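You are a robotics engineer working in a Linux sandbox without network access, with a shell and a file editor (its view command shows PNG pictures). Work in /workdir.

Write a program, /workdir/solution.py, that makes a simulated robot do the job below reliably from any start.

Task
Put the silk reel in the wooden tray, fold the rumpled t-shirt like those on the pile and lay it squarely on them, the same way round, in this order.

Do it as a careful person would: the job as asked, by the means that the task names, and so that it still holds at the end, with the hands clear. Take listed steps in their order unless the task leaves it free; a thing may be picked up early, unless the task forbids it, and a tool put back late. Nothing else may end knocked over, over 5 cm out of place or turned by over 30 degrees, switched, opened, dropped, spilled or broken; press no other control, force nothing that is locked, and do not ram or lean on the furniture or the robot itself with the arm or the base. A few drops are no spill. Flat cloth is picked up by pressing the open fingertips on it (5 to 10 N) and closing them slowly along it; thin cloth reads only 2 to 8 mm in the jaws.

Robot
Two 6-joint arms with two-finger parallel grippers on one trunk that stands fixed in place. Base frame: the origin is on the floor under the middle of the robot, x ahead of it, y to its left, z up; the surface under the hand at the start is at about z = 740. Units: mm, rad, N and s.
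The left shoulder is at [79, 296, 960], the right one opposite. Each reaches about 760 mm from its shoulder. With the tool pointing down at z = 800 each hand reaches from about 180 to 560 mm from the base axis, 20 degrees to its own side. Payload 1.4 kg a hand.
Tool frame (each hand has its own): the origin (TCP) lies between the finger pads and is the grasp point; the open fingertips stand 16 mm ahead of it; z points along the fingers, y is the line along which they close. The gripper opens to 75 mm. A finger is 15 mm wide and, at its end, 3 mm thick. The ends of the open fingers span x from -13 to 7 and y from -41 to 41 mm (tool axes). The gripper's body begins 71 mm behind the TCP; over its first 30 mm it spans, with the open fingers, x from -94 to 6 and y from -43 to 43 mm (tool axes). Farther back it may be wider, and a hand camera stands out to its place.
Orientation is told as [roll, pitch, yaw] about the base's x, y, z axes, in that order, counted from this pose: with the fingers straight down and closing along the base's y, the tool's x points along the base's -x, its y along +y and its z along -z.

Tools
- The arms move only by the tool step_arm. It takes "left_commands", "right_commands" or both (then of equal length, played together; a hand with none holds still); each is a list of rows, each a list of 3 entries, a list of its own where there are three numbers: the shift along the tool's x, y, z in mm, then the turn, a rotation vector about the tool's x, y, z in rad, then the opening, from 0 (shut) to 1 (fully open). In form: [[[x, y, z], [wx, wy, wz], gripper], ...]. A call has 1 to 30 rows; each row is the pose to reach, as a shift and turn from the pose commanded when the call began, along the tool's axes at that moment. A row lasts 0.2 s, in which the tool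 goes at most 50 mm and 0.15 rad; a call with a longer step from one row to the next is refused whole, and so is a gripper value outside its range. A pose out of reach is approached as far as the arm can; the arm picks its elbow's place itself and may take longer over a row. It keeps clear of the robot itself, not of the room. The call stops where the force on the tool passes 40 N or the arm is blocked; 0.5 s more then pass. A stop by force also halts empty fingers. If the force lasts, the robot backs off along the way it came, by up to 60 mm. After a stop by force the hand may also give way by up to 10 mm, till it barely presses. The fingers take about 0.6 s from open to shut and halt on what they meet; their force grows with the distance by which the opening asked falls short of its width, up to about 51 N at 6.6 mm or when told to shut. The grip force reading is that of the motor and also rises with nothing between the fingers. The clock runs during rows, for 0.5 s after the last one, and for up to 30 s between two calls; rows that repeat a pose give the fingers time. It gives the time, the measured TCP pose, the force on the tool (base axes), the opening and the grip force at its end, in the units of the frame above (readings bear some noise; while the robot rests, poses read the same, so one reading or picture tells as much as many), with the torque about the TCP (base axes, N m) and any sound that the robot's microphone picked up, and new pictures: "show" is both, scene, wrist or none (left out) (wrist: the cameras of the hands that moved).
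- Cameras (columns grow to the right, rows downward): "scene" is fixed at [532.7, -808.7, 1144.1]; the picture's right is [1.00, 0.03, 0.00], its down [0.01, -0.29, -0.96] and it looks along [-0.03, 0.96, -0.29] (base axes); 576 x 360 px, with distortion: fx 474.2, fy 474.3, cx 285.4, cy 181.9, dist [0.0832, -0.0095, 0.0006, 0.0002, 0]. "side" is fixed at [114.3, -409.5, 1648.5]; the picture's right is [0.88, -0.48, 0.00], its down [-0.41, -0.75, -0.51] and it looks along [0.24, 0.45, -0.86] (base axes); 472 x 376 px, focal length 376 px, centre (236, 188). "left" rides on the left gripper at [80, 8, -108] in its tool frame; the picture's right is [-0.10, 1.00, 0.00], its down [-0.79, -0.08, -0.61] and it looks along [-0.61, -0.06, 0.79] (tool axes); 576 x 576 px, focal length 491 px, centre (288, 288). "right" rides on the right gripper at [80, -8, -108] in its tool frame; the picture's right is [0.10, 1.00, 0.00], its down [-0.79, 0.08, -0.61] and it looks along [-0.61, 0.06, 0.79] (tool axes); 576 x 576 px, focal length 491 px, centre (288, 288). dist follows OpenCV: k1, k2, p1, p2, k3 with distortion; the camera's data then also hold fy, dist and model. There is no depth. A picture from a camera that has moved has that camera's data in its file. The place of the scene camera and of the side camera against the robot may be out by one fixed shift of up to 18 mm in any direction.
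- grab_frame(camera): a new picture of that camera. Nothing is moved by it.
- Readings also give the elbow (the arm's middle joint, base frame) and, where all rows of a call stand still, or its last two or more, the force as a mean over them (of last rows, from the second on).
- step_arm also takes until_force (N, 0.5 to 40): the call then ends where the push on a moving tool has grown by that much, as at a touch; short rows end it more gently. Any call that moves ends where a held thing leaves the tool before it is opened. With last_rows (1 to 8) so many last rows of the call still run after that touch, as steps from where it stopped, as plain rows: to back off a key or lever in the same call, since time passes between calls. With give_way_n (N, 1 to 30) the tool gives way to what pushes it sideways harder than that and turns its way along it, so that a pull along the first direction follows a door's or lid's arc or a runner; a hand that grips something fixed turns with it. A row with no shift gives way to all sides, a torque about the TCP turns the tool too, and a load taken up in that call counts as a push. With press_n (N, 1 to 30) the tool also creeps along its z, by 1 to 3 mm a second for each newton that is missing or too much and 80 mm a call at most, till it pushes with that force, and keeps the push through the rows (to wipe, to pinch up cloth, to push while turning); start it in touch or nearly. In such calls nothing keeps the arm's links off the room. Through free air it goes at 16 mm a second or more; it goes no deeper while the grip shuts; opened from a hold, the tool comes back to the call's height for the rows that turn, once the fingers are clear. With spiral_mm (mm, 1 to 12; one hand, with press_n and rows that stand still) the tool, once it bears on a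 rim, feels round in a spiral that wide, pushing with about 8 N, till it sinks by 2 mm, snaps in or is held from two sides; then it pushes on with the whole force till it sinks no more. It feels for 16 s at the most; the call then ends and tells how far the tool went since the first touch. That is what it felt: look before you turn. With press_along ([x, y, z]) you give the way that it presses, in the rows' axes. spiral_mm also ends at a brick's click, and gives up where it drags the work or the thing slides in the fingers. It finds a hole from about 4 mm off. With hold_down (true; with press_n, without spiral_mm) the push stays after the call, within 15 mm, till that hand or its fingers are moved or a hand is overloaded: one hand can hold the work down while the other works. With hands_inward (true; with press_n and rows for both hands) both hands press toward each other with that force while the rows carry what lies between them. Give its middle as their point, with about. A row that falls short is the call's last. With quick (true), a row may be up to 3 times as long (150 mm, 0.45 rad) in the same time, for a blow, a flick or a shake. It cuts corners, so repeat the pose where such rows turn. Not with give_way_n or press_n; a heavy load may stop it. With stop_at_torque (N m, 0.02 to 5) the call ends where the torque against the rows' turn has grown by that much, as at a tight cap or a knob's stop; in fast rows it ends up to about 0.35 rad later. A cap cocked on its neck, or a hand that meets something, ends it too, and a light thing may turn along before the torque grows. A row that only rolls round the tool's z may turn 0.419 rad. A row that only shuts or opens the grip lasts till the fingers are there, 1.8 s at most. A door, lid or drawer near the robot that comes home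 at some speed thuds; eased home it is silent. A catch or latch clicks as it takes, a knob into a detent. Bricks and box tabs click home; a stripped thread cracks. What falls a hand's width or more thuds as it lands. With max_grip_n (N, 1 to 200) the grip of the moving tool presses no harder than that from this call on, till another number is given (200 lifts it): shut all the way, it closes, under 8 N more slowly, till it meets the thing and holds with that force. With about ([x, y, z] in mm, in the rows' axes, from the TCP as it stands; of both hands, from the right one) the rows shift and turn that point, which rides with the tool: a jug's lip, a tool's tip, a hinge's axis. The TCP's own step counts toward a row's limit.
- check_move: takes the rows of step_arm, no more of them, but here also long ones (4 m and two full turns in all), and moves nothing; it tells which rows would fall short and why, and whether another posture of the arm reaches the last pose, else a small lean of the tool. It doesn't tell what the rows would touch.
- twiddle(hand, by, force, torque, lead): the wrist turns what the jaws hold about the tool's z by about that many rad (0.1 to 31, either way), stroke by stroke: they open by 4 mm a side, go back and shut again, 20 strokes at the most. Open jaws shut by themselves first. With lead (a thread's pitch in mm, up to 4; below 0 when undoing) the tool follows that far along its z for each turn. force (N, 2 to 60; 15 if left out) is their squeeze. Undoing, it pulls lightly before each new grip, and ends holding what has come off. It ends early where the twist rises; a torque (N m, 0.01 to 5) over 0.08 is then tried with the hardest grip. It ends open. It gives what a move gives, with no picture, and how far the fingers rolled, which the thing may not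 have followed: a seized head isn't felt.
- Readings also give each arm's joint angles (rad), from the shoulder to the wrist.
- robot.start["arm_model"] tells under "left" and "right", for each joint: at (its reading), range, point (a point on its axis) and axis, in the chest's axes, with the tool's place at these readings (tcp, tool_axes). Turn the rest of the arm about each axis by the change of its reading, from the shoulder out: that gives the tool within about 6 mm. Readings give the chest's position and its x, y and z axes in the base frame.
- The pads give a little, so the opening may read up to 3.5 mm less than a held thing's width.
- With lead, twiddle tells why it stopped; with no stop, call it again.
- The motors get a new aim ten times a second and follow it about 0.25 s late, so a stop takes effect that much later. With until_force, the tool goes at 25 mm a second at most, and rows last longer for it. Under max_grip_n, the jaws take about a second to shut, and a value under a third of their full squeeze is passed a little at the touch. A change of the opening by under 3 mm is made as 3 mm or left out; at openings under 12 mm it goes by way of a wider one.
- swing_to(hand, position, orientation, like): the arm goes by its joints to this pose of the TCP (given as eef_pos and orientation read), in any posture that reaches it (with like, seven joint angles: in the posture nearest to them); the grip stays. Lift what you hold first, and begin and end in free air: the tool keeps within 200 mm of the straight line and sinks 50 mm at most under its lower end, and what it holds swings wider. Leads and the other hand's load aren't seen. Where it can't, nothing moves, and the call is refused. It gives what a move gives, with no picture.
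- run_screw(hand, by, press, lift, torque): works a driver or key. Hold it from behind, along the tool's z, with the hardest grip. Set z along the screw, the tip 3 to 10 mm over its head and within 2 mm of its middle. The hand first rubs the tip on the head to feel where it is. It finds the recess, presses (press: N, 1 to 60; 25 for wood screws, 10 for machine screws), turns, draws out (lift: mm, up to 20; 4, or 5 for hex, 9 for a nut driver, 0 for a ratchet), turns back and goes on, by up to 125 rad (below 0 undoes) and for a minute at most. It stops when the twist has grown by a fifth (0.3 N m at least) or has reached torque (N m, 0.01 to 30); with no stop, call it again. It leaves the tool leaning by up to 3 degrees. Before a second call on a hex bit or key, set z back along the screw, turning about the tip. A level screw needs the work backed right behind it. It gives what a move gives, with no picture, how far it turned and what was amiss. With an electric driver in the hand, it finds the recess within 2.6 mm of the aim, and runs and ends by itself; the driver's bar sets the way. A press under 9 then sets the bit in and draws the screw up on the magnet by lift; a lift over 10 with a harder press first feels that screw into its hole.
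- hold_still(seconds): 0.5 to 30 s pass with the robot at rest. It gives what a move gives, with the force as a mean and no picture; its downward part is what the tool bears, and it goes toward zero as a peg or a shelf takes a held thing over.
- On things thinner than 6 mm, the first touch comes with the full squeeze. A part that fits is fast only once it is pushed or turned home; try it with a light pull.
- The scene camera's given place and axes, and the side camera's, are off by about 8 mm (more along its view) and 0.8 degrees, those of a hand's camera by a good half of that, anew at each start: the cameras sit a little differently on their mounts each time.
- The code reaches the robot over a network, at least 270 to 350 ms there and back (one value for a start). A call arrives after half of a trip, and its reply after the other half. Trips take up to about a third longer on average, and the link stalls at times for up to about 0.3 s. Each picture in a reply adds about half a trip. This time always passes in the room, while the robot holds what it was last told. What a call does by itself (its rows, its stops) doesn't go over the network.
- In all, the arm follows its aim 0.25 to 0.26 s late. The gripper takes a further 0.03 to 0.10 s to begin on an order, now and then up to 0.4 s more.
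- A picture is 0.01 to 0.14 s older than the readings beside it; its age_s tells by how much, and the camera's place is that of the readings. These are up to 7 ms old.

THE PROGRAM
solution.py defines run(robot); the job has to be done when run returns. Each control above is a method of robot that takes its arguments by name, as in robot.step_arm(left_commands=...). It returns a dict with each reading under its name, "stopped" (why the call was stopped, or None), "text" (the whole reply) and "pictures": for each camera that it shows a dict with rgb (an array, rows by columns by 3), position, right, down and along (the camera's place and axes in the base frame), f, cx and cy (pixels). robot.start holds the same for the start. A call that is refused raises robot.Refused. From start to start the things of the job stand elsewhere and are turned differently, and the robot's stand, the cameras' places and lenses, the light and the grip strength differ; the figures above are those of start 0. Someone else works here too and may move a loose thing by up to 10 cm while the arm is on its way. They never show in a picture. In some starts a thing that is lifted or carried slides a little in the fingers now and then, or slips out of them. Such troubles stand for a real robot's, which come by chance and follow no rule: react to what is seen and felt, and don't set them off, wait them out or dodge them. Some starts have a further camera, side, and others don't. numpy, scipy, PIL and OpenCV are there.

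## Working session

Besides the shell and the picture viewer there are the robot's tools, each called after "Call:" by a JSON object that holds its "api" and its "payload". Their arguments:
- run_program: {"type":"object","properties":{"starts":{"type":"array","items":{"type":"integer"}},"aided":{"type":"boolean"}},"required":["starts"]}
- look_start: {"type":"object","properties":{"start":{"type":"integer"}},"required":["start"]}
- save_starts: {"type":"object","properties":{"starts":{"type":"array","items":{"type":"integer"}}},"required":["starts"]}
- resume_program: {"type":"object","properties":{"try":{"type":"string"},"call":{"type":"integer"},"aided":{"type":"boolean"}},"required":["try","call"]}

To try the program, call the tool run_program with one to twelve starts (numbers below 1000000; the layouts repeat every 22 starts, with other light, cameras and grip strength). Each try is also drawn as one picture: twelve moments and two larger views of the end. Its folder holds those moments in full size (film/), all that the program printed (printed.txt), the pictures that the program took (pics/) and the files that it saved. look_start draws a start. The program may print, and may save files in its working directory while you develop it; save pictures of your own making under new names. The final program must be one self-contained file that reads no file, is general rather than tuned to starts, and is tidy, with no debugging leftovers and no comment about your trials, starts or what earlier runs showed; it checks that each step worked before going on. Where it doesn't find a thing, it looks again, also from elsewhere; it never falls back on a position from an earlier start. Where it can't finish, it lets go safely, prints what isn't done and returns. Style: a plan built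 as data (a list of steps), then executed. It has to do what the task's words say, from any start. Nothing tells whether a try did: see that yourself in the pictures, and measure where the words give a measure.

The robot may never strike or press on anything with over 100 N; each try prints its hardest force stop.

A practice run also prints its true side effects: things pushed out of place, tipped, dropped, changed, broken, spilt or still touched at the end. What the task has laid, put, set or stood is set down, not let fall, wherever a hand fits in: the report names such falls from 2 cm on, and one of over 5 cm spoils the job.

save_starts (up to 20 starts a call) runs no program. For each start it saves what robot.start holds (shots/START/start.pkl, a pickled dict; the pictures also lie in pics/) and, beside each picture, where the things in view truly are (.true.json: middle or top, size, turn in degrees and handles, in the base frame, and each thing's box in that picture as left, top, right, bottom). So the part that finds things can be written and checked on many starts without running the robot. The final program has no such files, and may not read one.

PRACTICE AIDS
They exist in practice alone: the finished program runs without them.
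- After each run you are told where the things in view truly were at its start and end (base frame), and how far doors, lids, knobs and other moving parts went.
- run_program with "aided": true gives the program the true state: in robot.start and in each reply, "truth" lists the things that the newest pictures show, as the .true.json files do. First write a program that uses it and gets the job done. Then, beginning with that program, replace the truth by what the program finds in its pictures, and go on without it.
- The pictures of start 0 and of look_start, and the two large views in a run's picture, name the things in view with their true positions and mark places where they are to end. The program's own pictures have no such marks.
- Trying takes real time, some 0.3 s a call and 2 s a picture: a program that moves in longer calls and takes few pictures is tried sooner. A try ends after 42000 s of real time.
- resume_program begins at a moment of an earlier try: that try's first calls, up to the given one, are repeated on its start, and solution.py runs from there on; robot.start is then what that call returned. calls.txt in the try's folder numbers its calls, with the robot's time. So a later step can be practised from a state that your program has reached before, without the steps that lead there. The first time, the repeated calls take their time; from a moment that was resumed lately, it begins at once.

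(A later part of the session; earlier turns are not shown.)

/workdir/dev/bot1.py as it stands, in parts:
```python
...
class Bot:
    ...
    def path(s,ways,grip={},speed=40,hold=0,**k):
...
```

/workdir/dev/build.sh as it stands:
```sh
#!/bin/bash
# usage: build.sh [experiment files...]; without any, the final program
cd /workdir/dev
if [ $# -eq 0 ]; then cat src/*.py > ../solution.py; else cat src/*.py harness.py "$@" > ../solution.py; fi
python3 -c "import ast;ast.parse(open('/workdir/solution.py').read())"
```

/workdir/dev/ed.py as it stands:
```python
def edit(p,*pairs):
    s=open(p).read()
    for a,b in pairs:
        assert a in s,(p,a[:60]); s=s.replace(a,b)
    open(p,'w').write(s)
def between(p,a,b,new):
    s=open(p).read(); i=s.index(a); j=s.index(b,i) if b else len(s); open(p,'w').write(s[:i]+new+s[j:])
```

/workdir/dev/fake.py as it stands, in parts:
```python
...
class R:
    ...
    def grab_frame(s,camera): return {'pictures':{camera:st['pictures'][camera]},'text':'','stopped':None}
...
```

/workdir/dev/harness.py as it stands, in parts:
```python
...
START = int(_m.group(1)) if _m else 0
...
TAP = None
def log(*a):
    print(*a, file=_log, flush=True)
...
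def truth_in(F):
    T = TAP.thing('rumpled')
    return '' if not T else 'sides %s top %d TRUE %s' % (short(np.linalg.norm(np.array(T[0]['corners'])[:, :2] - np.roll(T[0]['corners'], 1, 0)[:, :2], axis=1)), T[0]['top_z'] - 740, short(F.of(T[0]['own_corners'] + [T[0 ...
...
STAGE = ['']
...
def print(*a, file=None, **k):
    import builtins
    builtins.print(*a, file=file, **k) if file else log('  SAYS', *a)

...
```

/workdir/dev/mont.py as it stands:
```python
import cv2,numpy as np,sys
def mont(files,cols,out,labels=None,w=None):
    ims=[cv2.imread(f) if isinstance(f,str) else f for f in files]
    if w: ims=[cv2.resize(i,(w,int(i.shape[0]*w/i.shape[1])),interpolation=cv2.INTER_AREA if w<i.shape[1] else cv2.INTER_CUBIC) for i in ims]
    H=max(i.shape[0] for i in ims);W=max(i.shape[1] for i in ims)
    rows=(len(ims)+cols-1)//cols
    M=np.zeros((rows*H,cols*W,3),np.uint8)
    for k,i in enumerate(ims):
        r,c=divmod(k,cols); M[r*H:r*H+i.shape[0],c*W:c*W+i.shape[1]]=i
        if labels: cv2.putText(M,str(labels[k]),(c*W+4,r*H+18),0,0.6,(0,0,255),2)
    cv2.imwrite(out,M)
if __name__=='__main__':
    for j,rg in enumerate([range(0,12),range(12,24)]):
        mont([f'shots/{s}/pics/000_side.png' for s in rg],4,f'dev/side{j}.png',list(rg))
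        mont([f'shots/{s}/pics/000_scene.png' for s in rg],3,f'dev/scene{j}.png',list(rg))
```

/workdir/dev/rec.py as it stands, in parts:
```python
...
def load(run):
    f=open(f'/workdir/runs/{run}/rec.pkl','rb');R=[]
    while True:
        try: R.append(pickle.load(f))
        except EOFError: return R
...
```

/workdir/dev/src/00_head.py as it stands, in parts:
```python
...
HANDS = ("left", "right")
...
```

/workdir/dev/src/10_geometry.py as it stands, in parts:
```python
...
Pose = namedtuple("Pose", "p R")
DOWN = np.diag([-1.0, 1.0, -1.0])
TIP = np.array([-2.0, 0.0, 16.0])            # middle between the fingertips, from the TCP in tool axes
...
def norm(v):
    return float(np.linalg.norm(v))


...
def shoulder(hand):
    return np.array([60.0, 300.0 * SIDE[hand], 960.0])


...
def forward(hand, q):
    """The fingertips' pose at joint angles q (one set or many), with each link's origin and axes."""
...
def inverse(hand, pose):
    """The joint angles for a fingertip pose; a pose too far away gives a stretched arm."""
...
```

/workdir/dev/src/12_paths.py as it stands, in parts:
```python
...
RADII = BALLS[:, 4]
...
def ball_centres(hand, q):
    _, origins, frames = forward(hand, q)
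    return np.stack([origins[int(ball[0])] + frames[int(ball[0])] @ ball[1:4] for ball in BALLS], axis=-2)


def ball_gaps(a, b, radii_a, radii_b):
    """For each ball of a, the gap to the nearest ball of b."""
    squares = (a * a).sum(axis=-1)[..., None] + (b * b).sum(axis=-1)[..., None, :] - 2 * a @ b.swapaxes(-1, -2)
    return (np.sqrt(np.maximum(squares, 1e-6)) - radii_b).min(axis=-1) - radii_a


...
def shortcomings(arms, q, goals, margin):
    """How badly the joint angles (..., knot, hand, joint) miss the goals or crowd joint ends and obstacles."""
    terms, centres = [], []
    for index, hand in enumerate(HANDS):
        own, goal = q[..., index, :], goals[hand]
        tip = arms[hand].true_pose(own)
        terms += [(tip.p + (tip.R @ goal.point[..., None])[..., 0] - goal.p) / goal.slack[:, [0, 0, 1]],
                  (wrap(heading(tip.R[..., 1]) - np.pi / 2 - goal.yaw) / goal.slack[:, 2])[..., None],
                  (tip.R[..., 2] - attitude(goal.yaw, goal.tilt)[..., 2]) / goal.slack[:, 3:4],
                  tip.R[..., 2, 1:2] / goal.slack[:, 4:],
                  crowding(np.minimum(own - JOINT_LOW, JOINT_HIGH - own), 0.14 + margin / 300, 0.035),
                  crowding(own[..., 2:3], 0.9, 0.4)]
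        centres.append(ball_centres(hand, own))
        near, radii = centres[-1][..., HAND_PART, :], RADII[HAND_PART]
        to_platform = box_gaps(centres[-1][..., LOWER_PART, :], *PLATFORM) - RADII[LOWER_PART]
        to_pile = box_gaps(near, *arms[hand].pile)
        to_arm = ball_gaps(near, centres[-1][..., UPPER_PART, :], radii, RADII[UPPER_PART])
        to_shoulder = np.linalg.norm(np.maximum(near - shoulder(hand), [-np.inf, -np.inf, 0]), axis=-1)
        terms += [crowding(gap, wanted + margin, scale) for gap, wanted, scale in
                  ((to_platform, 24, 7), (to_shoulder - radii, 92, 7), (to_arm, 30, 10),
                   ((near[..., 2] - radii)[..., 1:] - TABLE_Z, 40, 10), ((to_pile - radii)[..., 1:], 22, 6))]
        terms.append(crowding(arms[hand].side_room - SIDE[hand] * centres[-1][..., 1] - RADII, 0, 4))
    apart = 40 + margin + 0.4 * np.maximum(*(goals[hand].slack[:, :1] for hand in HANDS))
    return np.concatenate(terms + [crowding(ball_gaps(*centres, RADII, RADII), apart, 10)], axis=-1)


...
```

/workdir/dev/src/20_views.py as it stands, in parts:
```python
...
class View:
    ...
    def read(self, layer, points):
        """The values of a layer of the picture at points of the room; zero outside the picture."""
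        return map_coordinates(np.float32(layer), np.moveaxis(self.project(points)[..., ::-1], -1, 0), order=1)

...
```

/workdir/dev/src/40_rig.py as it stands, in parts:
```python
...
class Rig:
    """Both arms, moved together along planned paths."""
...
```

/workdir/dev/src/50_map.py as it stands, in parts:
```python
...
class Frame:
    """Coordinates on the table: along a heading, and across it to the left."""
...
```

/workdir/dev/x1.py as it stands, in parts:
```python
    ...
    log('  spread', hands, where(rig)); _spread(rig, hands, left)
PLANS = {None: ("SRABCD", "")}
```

View /workdir/dev/t.png

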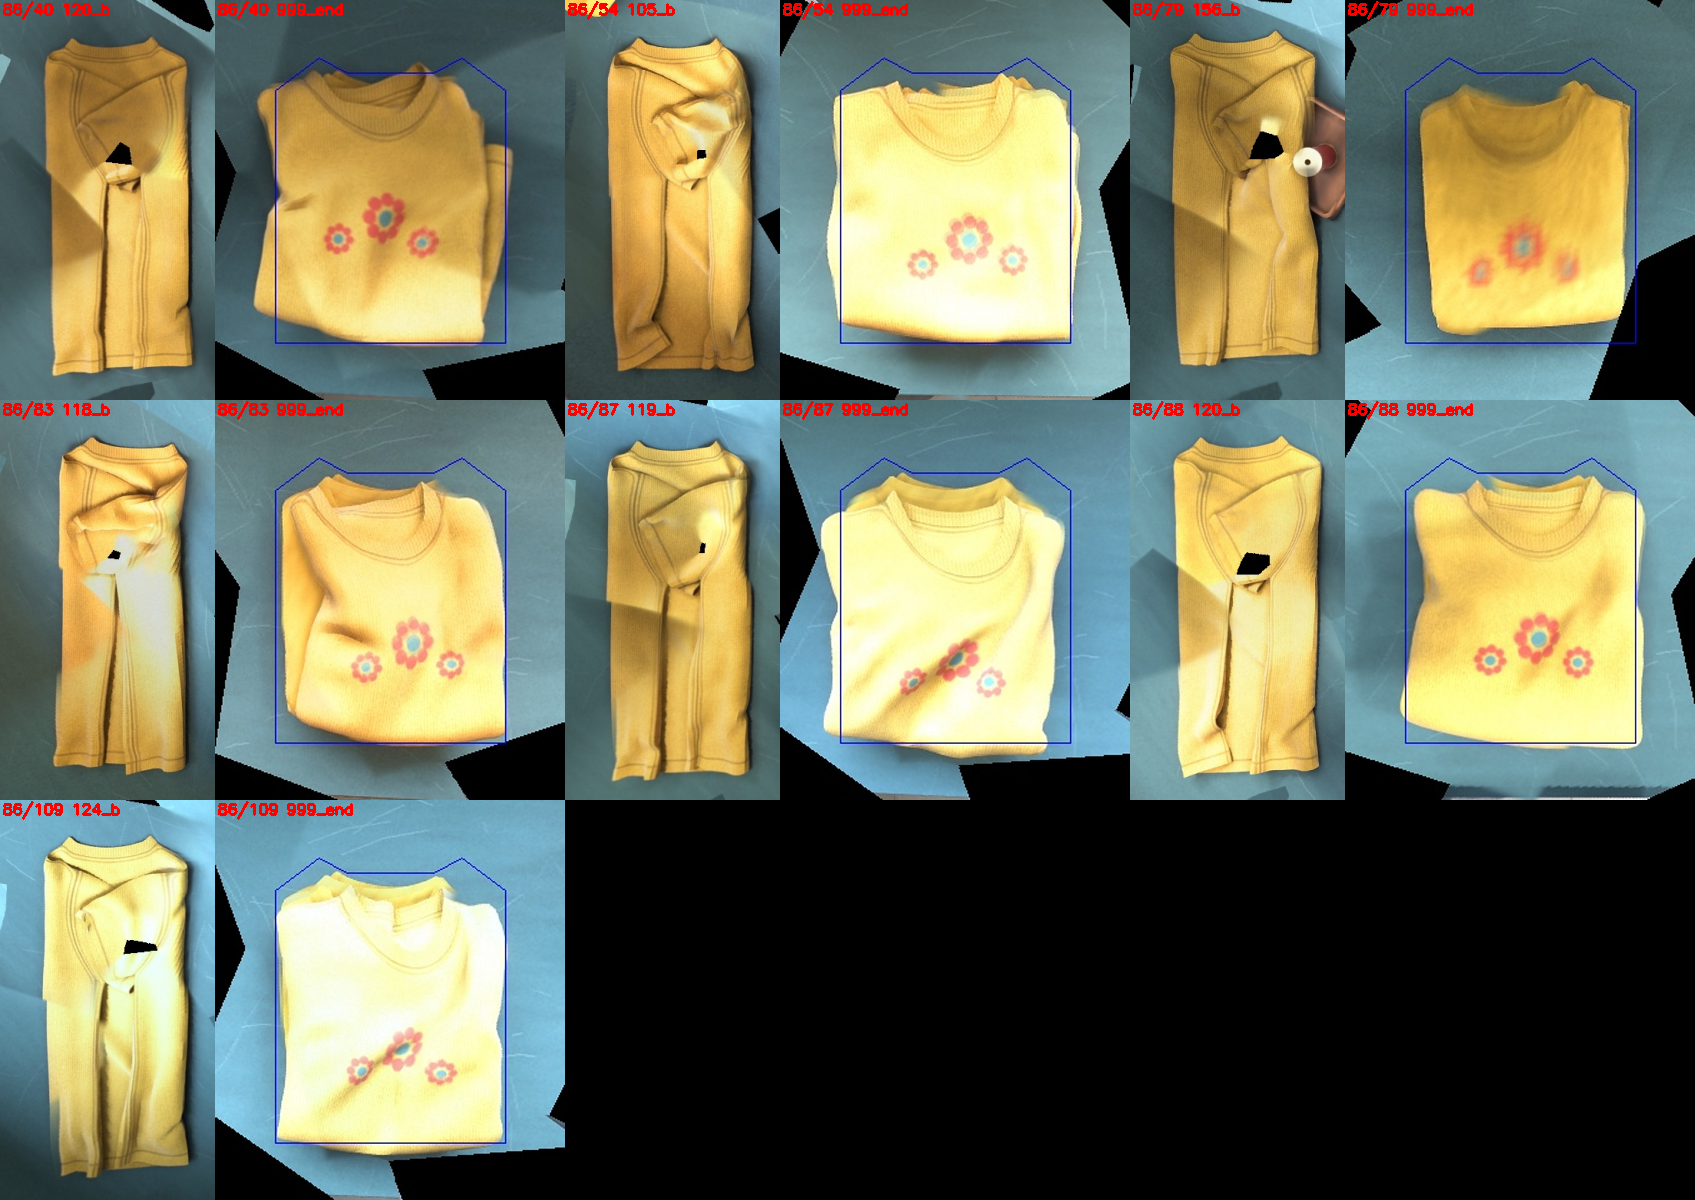

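```bash
cd /workdir/runs; grep -l 'leant' 0[78]*_start*/log.txt | head -30; grep -h 'leant' 08[3-6]_start*/log.txt | cut -c1-200 | head -20; cd ../dev; cat > st3.py <<'E'
exec(open('rec.py').read())
for run,calls in (('086_start109',(161,163,165,166)),('086_start87',(159,161,163,164))):
    R=load(run)
    for c in calls:
        n,k,r=R[c]
        if 'left_eef_pos' not in r: continue
        print(run,c,n,{a:b for a,b in r.items() if 'leant' in a})
        prev=[x for x in R[:c] if 'left_eef_pos' in x[2]][-1][2]
        if 'left_commands' not in k or 'right_commands' not in k: continue
        Q={}
        for h in HANDS:
            A=Rotation.from_euler('xyz',prev[h+'_orientation']).as_matrix()@DOWN;p=np.array(prev[h+'_eef_pos'])
            Q[h]=np.array([inverse(h,Pose(p+A@row[0]+A@Rotation.from_rotvec(row[1]).as_matrix()@TIP,A@Rotation.from_rotvec(row[1]).as_matrix())) for row in k[h+'_commands']])
        C={h:ball_centres(h,Q[h]) for h in HANDS}
        for i in range(0,len(Q['left']),2):
            g=ball_gaps(C['right'][i],C['left'][i],RADII,RADII);own=ball_gaps(C['right'][i][:10],C['right'][i][17:21],RADII[:10],RADII[17:21])
            print('  ',i,'qR',Q['right'][i],'elbow',C['right'][i][-1].round(),'tip',forward('right',Q['right'][i])[0].p.round(),'gapUpper %.0f own %.0f'%(g[17:].min(),own.min()))
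E
python3 st3.py | cut -c1-200
```

```text
085_start61/log.txt
086_start109/log.txt
086_start87/log.txt
178 step_arm real 57 t 327.6 w 7.0 8.6  {'the right upper arm leant on something, up to 5 N': ''}
163 step_arm real 130 t 303.1 w 6.3 6.6  {'the right upper arm leant on something, up to 7 N': ''}
165 step_arm real 75 t 306.7 w 6.3 6.6  {'the right upper arm leant on something, up to 4 N': ''}
161 step_arm real 92 t 313.7 w 7.4 6.2  {'the right upper arm leant on something, up to 6 N': ''}
163 step_arm real 91 t 317.3 w 7.1 6.2  {'the right upper arm leant on something, up to 4 N': ''}
086_start109 161 step_arm {}
   0 qR [0.46 1.17 0.79 0.84 0.23 0.1 ] elbow [ 296. -184. 1063.] tip [543. -21. 774.] gapUpper 214 own 216
   2 qR [0.38 1.09 0.85 0.86 0.45 0.02] elbow [ 296. -205. 1081.] tip [536. -23. 810.] gapUpper 199 own 207
   4 qR [0.36 1.02 0.9  0.9  0.5  0.02] elbow [ 290. -214. 1098.] tip [528. -33. 836.] gapUpper 177 own 198
   6 qR [0.34 0.88 1.01 0.91 0.52 0.14] elbow [ 271. -225. 1127.] tip [515. -46. 872.] gapUpper 168 own 196
   8 qR [0.31 0.74 1.12 0.92 0.6  0.24] elbow [ 248. -240. 1155.] tip [501. -61. 912.] gapUpper 165 own 195
   10 qR [0.26 0.61 1.22 0.97 0.65 0.29] elbow [ 226. -257. 1176.] tip [480. -85. 944.] gapUpper 159 own 185
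086_start109 163 step_arm {'the right upper arm leant on something, up to 7 N': ''}
   0 qR [0.25 0.47 1.43 0.86 0.54 0.22] elbow [ 196. -265. 1195.] tip [ 466. -108.  938.] gapUpper 176 own 189
   2 qR [0.18 0.25 1.72 0.72 0.41 0.15] elbow [ 143. -285. 1216.] tip [ 445. -164.  938.] gapUpper 184 own 175
   4 qR [0.08 0.08 1.92 0.65 0.3  0.08] elbow [ 100. -297. 1223.] tip [ 424. -219.  938.] gapUpper 174 own 151
   6 qR [-0.03 -0.06  2.05  0.63  0.22  0.06] elbow [  64. -300. 1224.] tip [ 402. -275.  938.] gapUpper 157 own 125
   8 qR [-0.18 -0.16  2.14  0.65  0.2   0.13] elbow [  37. -296. 1220.] tip [ 375. -327.  938.] gapUpper 133 own 106
   10 qR [-0.36 -0.24  2.2   0.68  0.22  0.28] elbow [  20. -285. 1216.] tip [ 346. -378.  938.] gapUpper 93 own 95
   12 qR [-0.56 -0.29  2.23  0.69  0.24  0.46] elbow [  14. -271. 1213.] tip [ 317. -430.  939.] gapUpper 59 own 100
   14 qR [-0.73 -0.3   2.25  0.66  0.23  0.62] elbow [  17. -261. 1212.] tip [ 291. -483.  940.] gapUpper 43 own 116
   16 qR [-0.81 -0.28  2.25  0.64  0.2   0.67] elbow [  23. -262. 1214.] tip [ 275. -509.  936.] gapUpper 44 own 125
   18 qR [-0.81 -0.28  2.25  0.64  0.2   0.67] elbow [  23. -262. 1214.] tip [ 275. -509.  936.] gapUpper 44 own 125
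086_start109 165 step_arm {'the right upper arm leant on something, up to 4 N': ''}
   0 qR [-0.81 -0.23  2.27  0.65  0.36  0.66] elbow [  33. -272. 1217.] tip [ 287. -480.  917.] gapUpper 56 own 119
   2 qR [-0.78 -0.09  2.26  0.58  0.4   0.67] elbow [  57. -297. 1223.] tip [ 307. -477.  890.] gapUpper 81 own 134
   4 qR [-0.72  0.05  2.22  0.48  0.41  0.61] elbow [  86. -322. 1224.] tip [ 337. -474.  866.] gapUpper 108 own 152
   6 qR [-0.64  0.19  2.17  0.39  0.38  0.56] elbow [ 116. -342. 1219.] tip [ 366. -470.  841.] gapUpper 139 own 171
   8 qR [-0.56  0.3   2.12  0.34  0.35  0.49] elbow [ 144. -352. 1212.] tip [ 391. -455.  818.] gapUpper 160 own 184
   10 qR [-0.48  0.36  2.09  0.33  0.33  0.44] elbow [ 160. -352. 1207.] tip [ 409. -434.  808.] gapUpper 195 own 190
086_start109 166 step_arm {}
086_start87 159 step_arm {}
   0 qR [0.43 1.12 0.9  0.8  0.29 0.28] elbow [ 295. -193. 1074.] tip [539. -36. 769.] gapUpper 222 own 226
   2 qR [0.35 1.04 0.95 0.83 0.51 0.2 ] elbow [ 292. -215. 1094.] tip [531. -40. 811.] gapUpper 209 own 216
   4 qR [0.31 0.95 0.99 0.9  0.56 0.17] elbow [ 284. -228. 1113.] tip [522. -57. 845.] gapUpper 181 own 200
   6 qR [0.32 0.84 1.04 0.96 0.51 0.25] elbow [ 266. -232. 1136.] tip [509. -68. 879.] gapUpper 161 own 192
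   8 qR [0.28 0.7  1.13 1.01 0.55 0.36] elbow [ 243. -247. 1161.] tip [493. -89. 918.] gapUpper 154 own 187
   10 qR [0.26 0.64 1.16 1.05 0.56 0.39] elbow [ 232. -254. 1172.] tip [ 482. -102.  935.] gapUpper 149 own 181
086_start87 161 step_arm {'the right upper arm leant on something, up to 6 N': ''}
   0 qR [0.26 0.48 1.4  0.92 0.46 0.31] elbow [ 197. -264. 1194.] tip [ 467. -121.  937.] gapUpper 173 own 186
   2 qR [0.17 0.26 1.7  0.76 0.38 0.22] elbow [ 146. -286. 1215.] tip [ 446. -175.  937.] gapUpper 179 own 175
   4 qR [0.07 0.08 1.91 0.67 0.28 0.14] elbow [ 100. -297. 1223.] tip [ 424. -229.  936.] gapUpper 174 own 151
   6 qR [-0.04 -0.06  2.05  0.64  0.2   0.11] elbow [  65. -300. 1224.] tip [ 401. -283.  936.] gapUpper 159 own 125
   8 qR [-0.19 -0.16  2.14  0.65  0.19  0.17] elbow [  39. -296. 1221.] tip [ 374. -334.  935.] gapUpper 138 own 106
   10 qR [-0.37 -0.23  2.2   0.68  0.22  0.31] elbow [  22. -285. 1217.] tip [ 344. -383.  935.] gapUpper 99 own 97
   12 qR [-0.56 -0.27  2.23  0.7   0.24  0.48] elbow [  16. -272. 1214.] tip [ 315. -433.  935.] gapUpper 65 own 101
   14 qR [-0.74 -0.29  2.24  0.67  0.23  0.64] elbow [  20. -263. 1213.] tip [ 288. -484.  936.] gapUpper 47 own 117
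   16 qR [-0.81 -0.27  2.25  0.65  0.2   0.69] elbow [  25. -263. 1214.] tip [ 272. -509.  934.] gapUpper 46 own 125
   18 qR [-0.81 -0.27  2.25  0.65  0.2   0.69] elbow [  25. -263. 1214.] tip [ 272. -509.  934.] gapUpper 46 own 125
086_start87 163 step_arm {'the right upper arm leant on something, up to 4 N': ''}
   0 qR [-0.81 -0.22  2.26  0.64  0.33  0.67] elbow [  34. -273. 1218.] tip [ 285. -488.  917.] gapUpper 54 own 122
   2 qR [-0.79 -0.08  2.25  0.57  0.38  0.68] elbow [  59. -299. 1223.] tip [ 304. -485.  888.] gapUpper 77 own 137
   4 qR [-0.73  0.07  2.21  0.48  0.39  0.63] elbow [  88. -325. 1223.] tip [ 334. -483.  864.] gapUpper 104 own 155
   6 qR [-0.66  0.21  2.15  0.4   0.36  0.58] elbow [ 118. -346. 1218.] tip [ 362. -483.  839.] gapUpper 139 own 175
   8 qR [-0.59  0.33  2.11  0.33  0.34  0.53] elbow [ 147. -359. 1210.] tip [ 390. -474.  814.] gapUpper 161 own 193
   10 qR [-0.51  0.38  2.07  0.32  0.32  0.48] elbow [ 163. -358. 1205.] tip [ 407. -451.  804.] gapUpper 197 own 197
086_start87 164 step_arm {}
```

```bash
cd /workdir/dev; cat > st3.py <<'E'
exec(open('rec.py').read())
rows=[]
for d in sorted(glob.glob('/workdir/runs/08[3-6]_start*')):
    run=os.path.basename(d);f=open(d+'/rec.pkl','rb');prev=None;c=-1
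    while True:
        try: n,k,r=pickle.load(f);c+=1
        except EOFError: break
        if 'left_eef_pos' not in r: continue
        if n=='step_arm' and 'left_commands' in k and 'right_commands' in k:
            Q={}
            for h in HANDS:
                A=Rotation.from_euler('xyz',prev[h+'_orientation']).as_matrix()@DOWN;p=np.array(prev[h+'_eef_pos'])
                Q[h]=np.array([inverse(h,Pose(p+A@row[0]+A@Rotation.from_rotvec(row[1]).as_matrix()@TIP,A@Rotation.from_rotvec(row[1]).as_matrix())) for row in k[h+'_commands']])
            C={h:ball_centres(h,Q[h]) for h in HANDS}
            g=ball_gaps(C['left'],C['right'][:,17:],RADII,RADII[17:]);i,b=np.unravel_index(g.argmin(),g.shape)
            lean=[a for a in r if 'leant' in a]
            e=C['right'][:,-1];j=e[:,0].argmin()
            rows.append((g.min(),run[:3]+'/'+run[9:],c,int(b),C['left'][i,b].round(),Q['left'][i],Q['right'][i,:3],e[j].round(),Q['right'][j,:3],lean and lean[0][-4:]))
        prev=r
pickle.dump(rows,open('/tmp/rows.pkl','wb'))
for r in sorted(rows,key=lambda r:r[0])[:14]: print('%.0f'%r[0],*r[1:7],r[-1])
print()
for r in sorted(rows,key=lambda r:r[7][0])[:16]: print('%.0f'%r[0],*r[1:3],*r[7:])
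print()
for r in rows:
    if r[-1]: print('%.0f'%r[0],*r[1:])
E
python3 st3.py | cut -c1-200
```

```text
15 086/83 132 10 [ 268. -265. 1123.] [-1.22  0.89  0.82  1.03  0.23 -0.88] [0.06 0.43 1.53] []
21 086/79 118 10 [ 377. -230. 1009.] [-1.03  1.04  0.9   1.    0.05  0.49] [0.17 1.02 0.95] []
24 083/17 119 10 [ 370. -129. 1079.] [-0.95  0.62  1.26  1.28  0.22  0.26] [0.4  0.98 0.44] []
24 083/17 131 10 [ 295. -256. 1120.] [-1.17  0.88  0.88  0.92  0.1  -0.86] [-0.04  0.51  1.42] []
26 084/43 76 10 [ 357. -209. 1019.] [-1.04  0.9   1.09  1.02  0.27  0.88] [0.27 0.94 1.13] []
27 086/40 132 10 [ 307. -246. 1099.] [-1.15  0.86  0.98  0.88  0.2  -1.  ] [0.03 0.59 1.35] []
27 084/24 139 10 [ 288. -264. 1114.] [-1.19  0.96  0.69  1.19  0.3  -0.93] [0.25 0.47 1.52] []
28 085/61 145 10 [ 307. -254. 1123.] [-1.15  0.91  0.82  0.97  0.12 -0.88] [0.   0.52 1.39] []
28 084/163 67 11 [ 305. -116. 1028.] [-1.04  1.    1.11  1.27 -0.17  0.48] [0.33 1.01 0.98] []
28 083/13 114 10 [ 257. -264. 1120.] [-1.23  0.87  0.83  1.11  0.11 -1.11] [0.07 0.35 1.62] []
28 085/84 131 10 [ 295. -257. 1113.] [-1.17  0.89  0.89  0.93  0.1  -0.99] [-0.05  0.51  1.44] []
28 085/185 145 8 [ 138. -252. 1002.] [-1.22  1.01  0.74  0.59 -0.03  1.18] [-0.81 -0.34  2.34] []
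28 084/163 148 8 [ 142. -264. 1026.] [-1.21  1.04  0.71  0.53 -0.16  1.35] [-0.85 -0.39  2.3 ] []
28 085/185 68 11 [ 302. -116. 1029.] [-1.04  0.99  1.13  1.26 -0.17  0.48] [0.33 1.   0.99] []

508 084/24 183 [ -84. -319. 1166.] [ 0.13 -0.68  2.15] []
506 083/2 181 [ -80. -316. 1169.] [ 0.11 -0.66  2.14] []
507 085/46 241 [ -78. -316. 1171.] [ 0.12 -0.65  2.15] []
507 085/68 184 [ -77. -316. 1171.] [ 0.12 -0.64  2.15] []
495 086/54 168 [ -71. -318. 1175.] [ 0.14 -0.62  2.14] []
508 083/5 196 [ -69. -315. 1177.] [ 0.12 -0.61  2.13] []
494 083/0 189 [ -68. -316. 1178.] [ 0.12 -0.6   2.14] []
494 085/66 181 [ -68. -315. 1178.] [ 0.12 -0.6   2.14] []
493 084/22 182 [ -67. -317. 1179.] [ 0.13 -0.59  2.14] []
493 085/44 191 [ -67. -315. 1179.] [ 0.12 -0.59  2.15] []
492 086/88 181 [ -66. -315. 1179.] [ 0.12 -0.59  2.15] []
498 084/33 163 [ -64. -335. 1178.] [ 0.28 -0.6   2.14] []
81 083/5 185 [ -63. -269. 1179.] [-0.24 -0.59  2.29] []
497 083/11 156 [ -60. -336. 1180.] [ 0.29 -0.58  2.14] []
73 083/2 170 [ -60. -258. 1179.] [-0.34 -0.59  2.24] []
497 085/55 158 [ -60. -335. 1180.] [ 0.29 -0.58  2.13] []

31 085/61 178 8 [ 145. -257.  988.] [-1.27  0.94  0.77  0.78  0.45  1.28] [-0.55 -0.3   2.29] [  10. -270. 1212.] [-0.55 -0.3   2.29]  5 N
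43 086/109 163 8 [ 149. -336.  953.] [-1.33  1.13  0.63  0.41  0.65  1.27] [-0.73 -0.3   2.25] [  14. -271. 1213.] [-0.56 -0.29  2.23]  7 N
56 086/109 165 8 [ 147. -342.  928.] [-1.33  1.14  0.74  0.26  0.61  1.31] [-0.81 -0.23  2.27] [  33. -272. 1217.] [-0.81 -0.23  2.27]  4 N
46 086/87 161 6 [ 182. -266. 1029.] [-1.36  1.18  0.6   0.34  0.71  1.27] [-0.81 -0.27  2.25] [  16. -272. 1214.] [-0.56 -0.27  2.23]  6 N
54 086/87 163 8 [ 150. -339.  934.] [-1.32  1.15  0.67  0.35  0.63  1.29] [-0.81 -0.22  2.26] [  34. -273. 1218.] [-0.81 -0.22  2.26]  4 N
```

```bash
cd /workdir/dev; cat > st4.py <<'E'
exec(open('rec.py').read())
def last(run):
    f=open('/workdir/runs/%s/rec.pkl'%run,'rb');T={}
    while True:
        try: n,k,r=pickle.load(f)
        except EOFError: return T
        for t in r.get('truth') or []: T[t['name']+str('centre' in t)+str(t.get('centre',[0,0,0])[2]>760)]=t
T=last('086_start54')
for k,t in T.items():
    if 'shirt' in k: print(k,{a:b for a,b in t.items() if a not in('box','name')})
E
python3 st4.py | cut -c1-900; sed -n 1,200p src/50_map.py
```

```text
rumpled t-shirtTrueFalse {'centre': [475.0, 7.0, 758.0], 'corners': [[503.0, 125.0, 771.0], [350.0, -1.0, 755.0], [489.0, -124.0, 772.0], [593.0, 41.0, 780.0]], 'top_z': 796.0, 'own_corners': [[495.0, 101.0, 753.0], [537.0, 24.0, 745.0], [466.0, 54.0, 756.0], [470.0, 16.0, 745.0]], 'lies_open': 0.24, 'neck': [538.0, 90.0, 742.0]}
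folded yellow t-shirtTrueTrue {'centre': [338.0, -267.0, 771.0], 'size': [189.0, 229.0, 21.0], 'yaw': -89.0, 'tilt': 0, 'foot_top_z': [761.0, 782.0]}
folded yellow t-shirtTrueFalse {'centre': [349.0, -274.0, 750.0], 'size': [189.0, 229.0, 21.0], 'yaw': -91.0, 'tilt': 0, 'foot_top_z': [738.0, 762.0]}
rumpled t-shirtTrueTrue {'centre': [322.0, -267.0, 794.0], 'corners': [[420.0, -167.0, 809.0], [236.0, -176.0, 797.0], [228.0, -364.0, 807.0], [430.0, -349.0, 790.0]], 'top_z': 820.0, 'own_corners': [[417.0, -215.0, 791.0], [373.0, -307.0, 787.0], [355.0, -227.0, 801.0], [331.0, -252.0, 787.0]], 'lies_open': 0.29, 'neck': [433.0, -256.0, 783.0]}

# ---------------------------------------------------------------- maps of the table

MAP_ORIGIN, MAP_SIZE, MAP_STEP = np.array([100.0, -760.0]), (400, 760), 2.0


def to_cells(xy):
    return (np.asarray(xy, float)[..., :2] - MAP_ORIGIN) / MAP_STEP


def to_places(cells):
    return np.asarray(cells, float) * MAP_STEP + MAP_ORIGIN


def solid(mask, radius):
    """The mask without its parts that are too thin to hold a disc."""
    size = 2 * int(round(radius / MAP_STEP)) + 1
    return cv2.morphologyEx(np.uint8(mask), cv2.MORPH_OPEN, cv2.getStructuringElement(cv2.MORPH_ELLIPSE, (size, size))) > 0


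def painted(outline):
    mask = np.zeros(MAP_SIZE[::-1], np.uint8)
    cv2.fillPoly(mask, [np.round(to_cells(outline)).astype(np.int32)], 1)
    return mask


def outlines(mask, least=0.0):
    """The outer outlines of a mask's patches from the least area on, the largest first."""
    found = [to_places(c[:, 0]) for c in cv2.findContours(np.uint8(mask), cv2.RETR_EXTERNAL, cv2.CHAIN_APPROX_NONE)[0]]
    return sorted((outline for outline in found if area(outline) >= least), key=area, reverse=True)


def area(outline):
    return cv2.contourArea(np.asarray(outline, np.float32))


def clearance(mask):
    """For each cell, how far it lies outside the mask; inside it is negative."""
    inside, outside = (cv2.distanceTransform(np.uint8(m), cv2.DIST_L2, cv2.DIST_MASK_PRECISE) for m in (mask > 0, mask == 0))
    return (outside - inside + np.where(mask > 0, 0.5, -0.5)) * MAP_STEP


def read_map(layer, places):
    return map_coordinates(layer, np.moveaxis(to_cells(places)[..., ::-1], -1, 0), order=1, mode="nearest")


class TableMap:
    """Several views merged as seen from above, at the level h mm over the table.

    A thing that stands up hides the table behind it from some views, so a sight of bare table counts most."""

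    def __init__(self, views, h=2.0):
        votes = np.zeros(MAP_SIZE[::-1] + (5,), np.float32)
        for view in views:
            depths = view.depths(h)
            weight = view.clear() * (depths < 900) * (300 / depths) ** 3
            layers = np.dstack([*view.colours, np.ones_like(weight)]) * weight[..., None]
            votes += view.warp(layers.astype(np.float32), MAP_ORIGIN, MAP_SIZE, MAP_STEP, h)
        self.seen = votes[..., 4] > 0
        winner = (votes * [3, 1, 1, 1, 0.01]).argmax(axis=2)
        self.table, self.cloth, self.wood, self.red = (self.seen & (winner == k) for k in range(4))

    def taken(self):
        """Where something other than bare table was seen."""
        return solid(self.seen & ~self.table, 4)


class Frame:
    """Coordinates on the table: along a heading, and across it to the left."""

    def __init__(self, origin, angle):
        self.origin, self.angle = np.array(origin, float)[:2], angle
        self.along, self.across = self.axes = np.array([direction(angle), direction(angle + np.pi / 2)])

    def at(self, a, u):
        return self.origin + a * self.along + u * self.across

    def placed(self, points):
        return self.origin + np.asarray(points) @ self.axes

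    def of(self, points):
        return (np.asarray(points)[..., :2] - self.origin) @ self.axes.T


def dotted(corners, spacing=8.0):
    """Points at even steps along a chain of corners."""
    lengths = np.r_[0, np.cumsum(np.linalg.norm(np.diff(corners, axis=0), axis=1))]
    return resampled(corners, lengths, np.linspace(0, lengths[-1], int(lengths[-1] / spacing) + 1))


def fit_edge(shape, outline, origins, angles):
    """The frame, near one of the origins and angles, that lays a shape on the outline; and the mean miss."""
    distance, points = clearance(painted(outline)), dotted(shape)
    turns = np.array([points @ Frame((0, 0), angle).axes for angle in angles])
    misses = np.minimum(abs(read_map(distance, origins[:, None, None] + turns)), 20).mean(axis=2)
    i, j = np.unravel_index(misses.argmin(), misses.shape)
    fit = least_squares(lambda x: read_map(distance, Frame(x[:2], x[2]).placed(points)), [*origins[i], angles[j]],
                        loss="soft_l1", f_scale=2, x_scale=[1, 1, 0.01])
    return Frame(fit.x[:2], fit.x[2]), float(abs(fit.fun).mean())


def box(size):
    """Points round a rectangle about the origin."""
    return dotted(np.array([(1, 1), (-1, 1), (-1, -1), (1, -1), (1, 1)]) * size / 2)
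```

```bash
cd /workdir/dev; cat > ln.py <<'E'
# lengths of the folded shirt after C and after D from the truth
import sys,glob,os,pickle,numpy as np,json
def meas(t):
    C=np.array(t['corners'])[:,:2];n=np.array(t['neck'][:2]);o=np.argsort(-np.linalg.norm(C-n,axis=1));f=C[o[:2]].mean(0);s=C[o[2:]].mean(0)
    ax=(s-f)/np.linalg.norm(s-f);H=(np.array(t['own_corners'])[:2,:2]-f)@ax
    return 'neck %3.0f sh %3.0f hem %3.0f %3.0f w %3.0f %3.0f top %2.0f'%((n-f)@ax,(s-f)@ax,*H,np.linalg.norm(C[o[0]]-C[o[1]]),np.linalg.norm(C[o[2]]-C[o[3]]),t['top_z']-(740 if t['centre'][2]<780 else 782))
for d in sorted(sum([glob.glob('/workdir/runs/%03d_start*'%int(a)) for a in sys.argv[1:]],[]),key=lambda d:(d.split('_')[0],int(d.split('start')[1]))):
    L=open(d+'/log.txt').read();cC=[int(l.split()[2]) for l in L.split('\n') if l.startswith('#STATE C')] or [0]
    f=open(d+'/rec.pkl','rb');c=-1;a=b=None
    while True:
        try: n,k,r=pickle.load(f);c+=1
        except EOFError: break
        for t in r.get('truth') or []:
            if t['name'].startswith('rumpled') and 'corners' in t:
                b=t
                if c<=cC[0]: a=t
    if a and '  end' in L: print(os.path.basename(d).replace('_start','/').ljust(8),meas(a),'|',meas(b),L.split('\n')[0][:50])
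E
python3 ln.py 85 86; python3 - <<'E'
import cv2,glob,numpy as np,json
ims=[]
for r in ('085_start45','085_start47','085_start55','085_start68','086_start54','086_start109','086_start83','086_start88'):
    im=cv2.imread(glob.glob('/workdir/runs/%s/w_999_end.jpg'%r)[0])[0:330,88:488];cv2.putText(im,r,(5,15),0,.5,(0,0,255),2);ims.append(im)
cv2.imwrite('t.png',np.vstack([np.hstack(ims[:4]),np.hstack(ims[4:])]))
E
```

```text
085/44   neck 205 sh 188 hem 182 173 w 186 207 top 39 | neck 193 sh 184 hem 184 154 w 185 190 top 51 D.update(inset=32, opening=70, slack=12, ridge=24,
085/45   neck 211 sh 202 hem 184 150 w 187 173 top 38 | neck 209 sh 195 hem 187 118 w 187 188 top 45 D.update(length=152, end=20, apart=28)
085/46   neck 213 sh 203 hem 193 156 w 176 184 top 36 | neck 188 sh 182 hem 177 118 w 187 169 top 50 D.update(length=152, end=20, apart=28)
085/47   neck 217 sh 206 hem 178 167 w 196 191 top 43 | neck 203 sh 199 hem 183 155 w 199 192 top 41 D.update(length=152, end=20, apart=28)
085/55   neck 215 sh 204 hem 175 149 w 186 181 top 40 | neck 193 sh 186 hem 172 124 w 187 156 top 52 D.update(inset=32, opening=70, slack=12, ridge=24,
085/57   neck 212 sh 200 hem 177 177 w 192 186 top 35 | neck 197 sh 182 hem 173 163 w 195 195 top 51 D.update(inset=32, opening=70, slack=12, ridge=24,
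085/61   neck 221 sh 203 hem 166 172 w 189 191 top 44 | neck 202 sh 191 hem 161 156 w 188 186 top 50 D.update(inset=32, opening=70, slack=12, ridge=24,
085/65   neck 217 sh 206 hem 180 183 w 187 180 top 37 | neck 194 sh 186 hem 176 164 w 184 189 top 47 
085/66   neck 201 sh 194 hem 182 164 w 177 176 top 57 | neck 188 sh 176 hem 177 144 w 192 186 top 65 
085/68   neck 225 sh 204 hem 188 147 w 177 196 top 36 | neck 200 sh 193 hem 180 122 w 184 177 top 49 
085/84   neck 213 sh 200 hem 174 185 w 184 191 top 41 | neck 182 sh 180 hem 176 150 w 195 182 top 59 
085/185  neck 215 sh 205 hem 181 165 w 188 188 top 40 | neck 202 sh 193 hem 182 153 w 187 187 top 42 D.update(length=152, end=20, apart=28)
086/40   neck 215 sh 207 hem 172 163 w 187 170 top 36 | neck 200 sh 198 hem 173 154 w 186 177 top 37 
086/54   neck 209 sh 184 hem 185 156 w 187 210 top 44 | neck 201 sh 193 hem 188 138 w 188 182 top 38 
086/79   neck 208 sh 195 hem 171 175 w 187 178 top 48 | neck 208 sh 195 hem 171 175 w 187 178 top 48 
086/83   neck 210 sh 199 hem 198 194 w 164 179 top 37 | neck 191 sh 189 hem 180 174 w 164 160 top 48 
086/87   neck 203 sh 188 hem 182 190 w 171 192 top 45 | neck 189 sh 177 hem 160 178 w 171 199 top 42 
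086/88   neck 207 sh 193 hem 178 171 w 193 184 top 36 | neck 197 sh 191 hem 177 154 w 195 185 top 40 
086/109  neck 211 sh 201 hem 176 185 w 185 179 top 34 | neck 188 sh 187 hem 175 171 w 184 187 top 47 
```

View /workdir/dev/t.png

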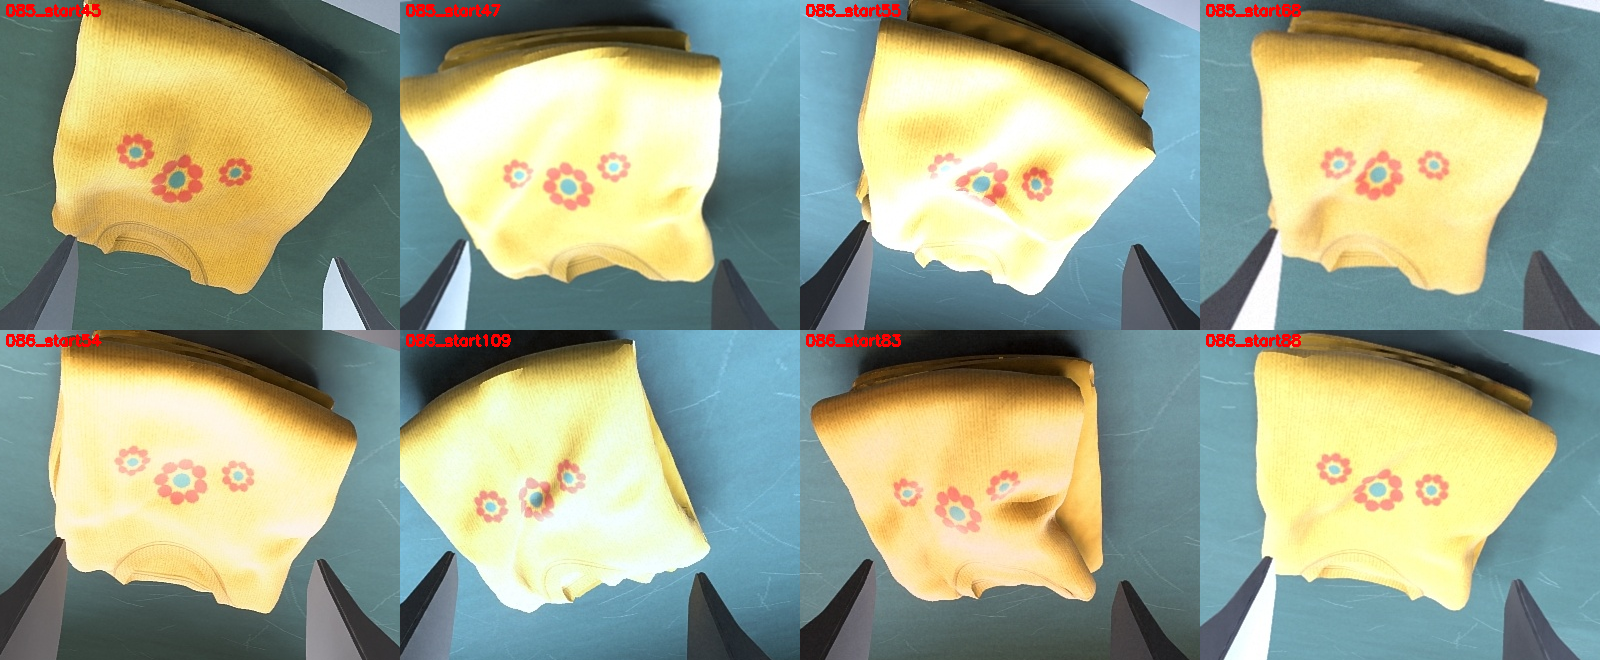

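```bash
cd /workdir/dev; python3 - <<'E'
from ed import edit
edit('src/12_paths.py',
 ("        to_shoulder = np.linalg.norm(np.maximum(near - shoulder(hand), [-np.inf, -np.inf, 0]), axis=-1)\n",
  "        to_shoulder = np.minimum(*(np.linalg.norm(np.maximum(near - shoulder(side), [-np.inf, -np.inf, 0]), axis=-1)\n                                   for side in HANDS))\n"))
s=open('x1.py').read()
s=s.replace('PLANS = {','''FILM = []
def side_shot(job_pile, label):
    r = TAP.grab_frame(camera='scene'); p = r['pictures']['scene']; d = np.array([*job_pile, 830]) - p['position']
    u, v = (int(c + p['f'] * (d @ p[k]) / (d @ p['along'])) for c, k in ((p['cx'], 'right'), (p['cy'], 'down')))
    im = np.pad(p['rgb'][..., ::-1], ((200, 200), (200, 200), (0, 0)))[v + 120:v + 270, u + 85:u + 315]
    im = cv2.resize(im, None, fx=2, fy=2, interpolation=cv2.INTER_CUBIC); cv2.putText(im, label, (3, 14), 0, .5, (0, 0, 255), 1); FILM.append(im)
    log('  film', label, truth_in(Frame(job_pile, 0)))
    rows = FILM + [0 * im] * (-len(FILM) % 4); cv2.imwrite('f_side.jpg', np.vstack([np.hstack(rows[i:i + 4]) for i in range(0, len(rows), 4)]))
SPLIT = False
_move = Rig.move
def _move2(rig, *stations, **k):
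    P = json.load(open('/workdir/dev/layouts.json'))[str(START % 22)]['folded']['centre'][:2] if SPLIT else None
    if SPLIT and STAGE[0] == 'D' and all(abs(g.p[1] - P[1]) < 130 and g.p[2] < 950 for g in stations[0].values()) and k.get('way') is None and (len(stations) > 3 or FILM):
        for i, s in enumerate(stations):
            _move(rig, s, **k)
            if len(stations) < 4 or i >= len(stations) - SPLIT: side_shot(P, '%d' % TAP.n)
    else: _move(rig, *stations, **k)
Rig.move = _move2
PLANS = {''')
open('x1.py','w').write(s)
E
./build.sh x1.py; grep STATE ../runs/085_start55/log.txt ../runs/085_start45/log.txt ../runs/086_start88/log.txt; echo "085_start55 C D SPLIT=5" > queue.txt
```

```text
../runs/085_start55/log.txt:#STATE S 18
../runs/085_start55/log.txt:#STATE R 56
../runs/085_start55/log.txt:#STATE A 78
../runs/085_start55/log.txt:#STATE B 97
../runs/085_start55/log.txt:#STATE C 120
../runs/085_start55/log.txt:#STATE D 159
../runs/085_start45/log.txt:#STATE S 18
../runs/085_start45/log.txt:#STATE R 56
../runs/085_start45/log.txt:#STATE A 81
../runs/085_start45/log.txt:#STATE B 100
../runs/085_start45/log.txt:#STATE C 123
../runs/085_start45/log.txt:#STATE D 160
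../runs/086_start88/log.txt:#STATE S 18
../runs/086_start88/log.txt:#STATE R 76
../runs/086_start88/log.txt:#STATE A 99
../runs/086_start88/log.txt:#STATE B 120
../runs/086_start88/log.txt:#STATE C 143
../runs/086_start88/log.txt:#STATE D 182
```

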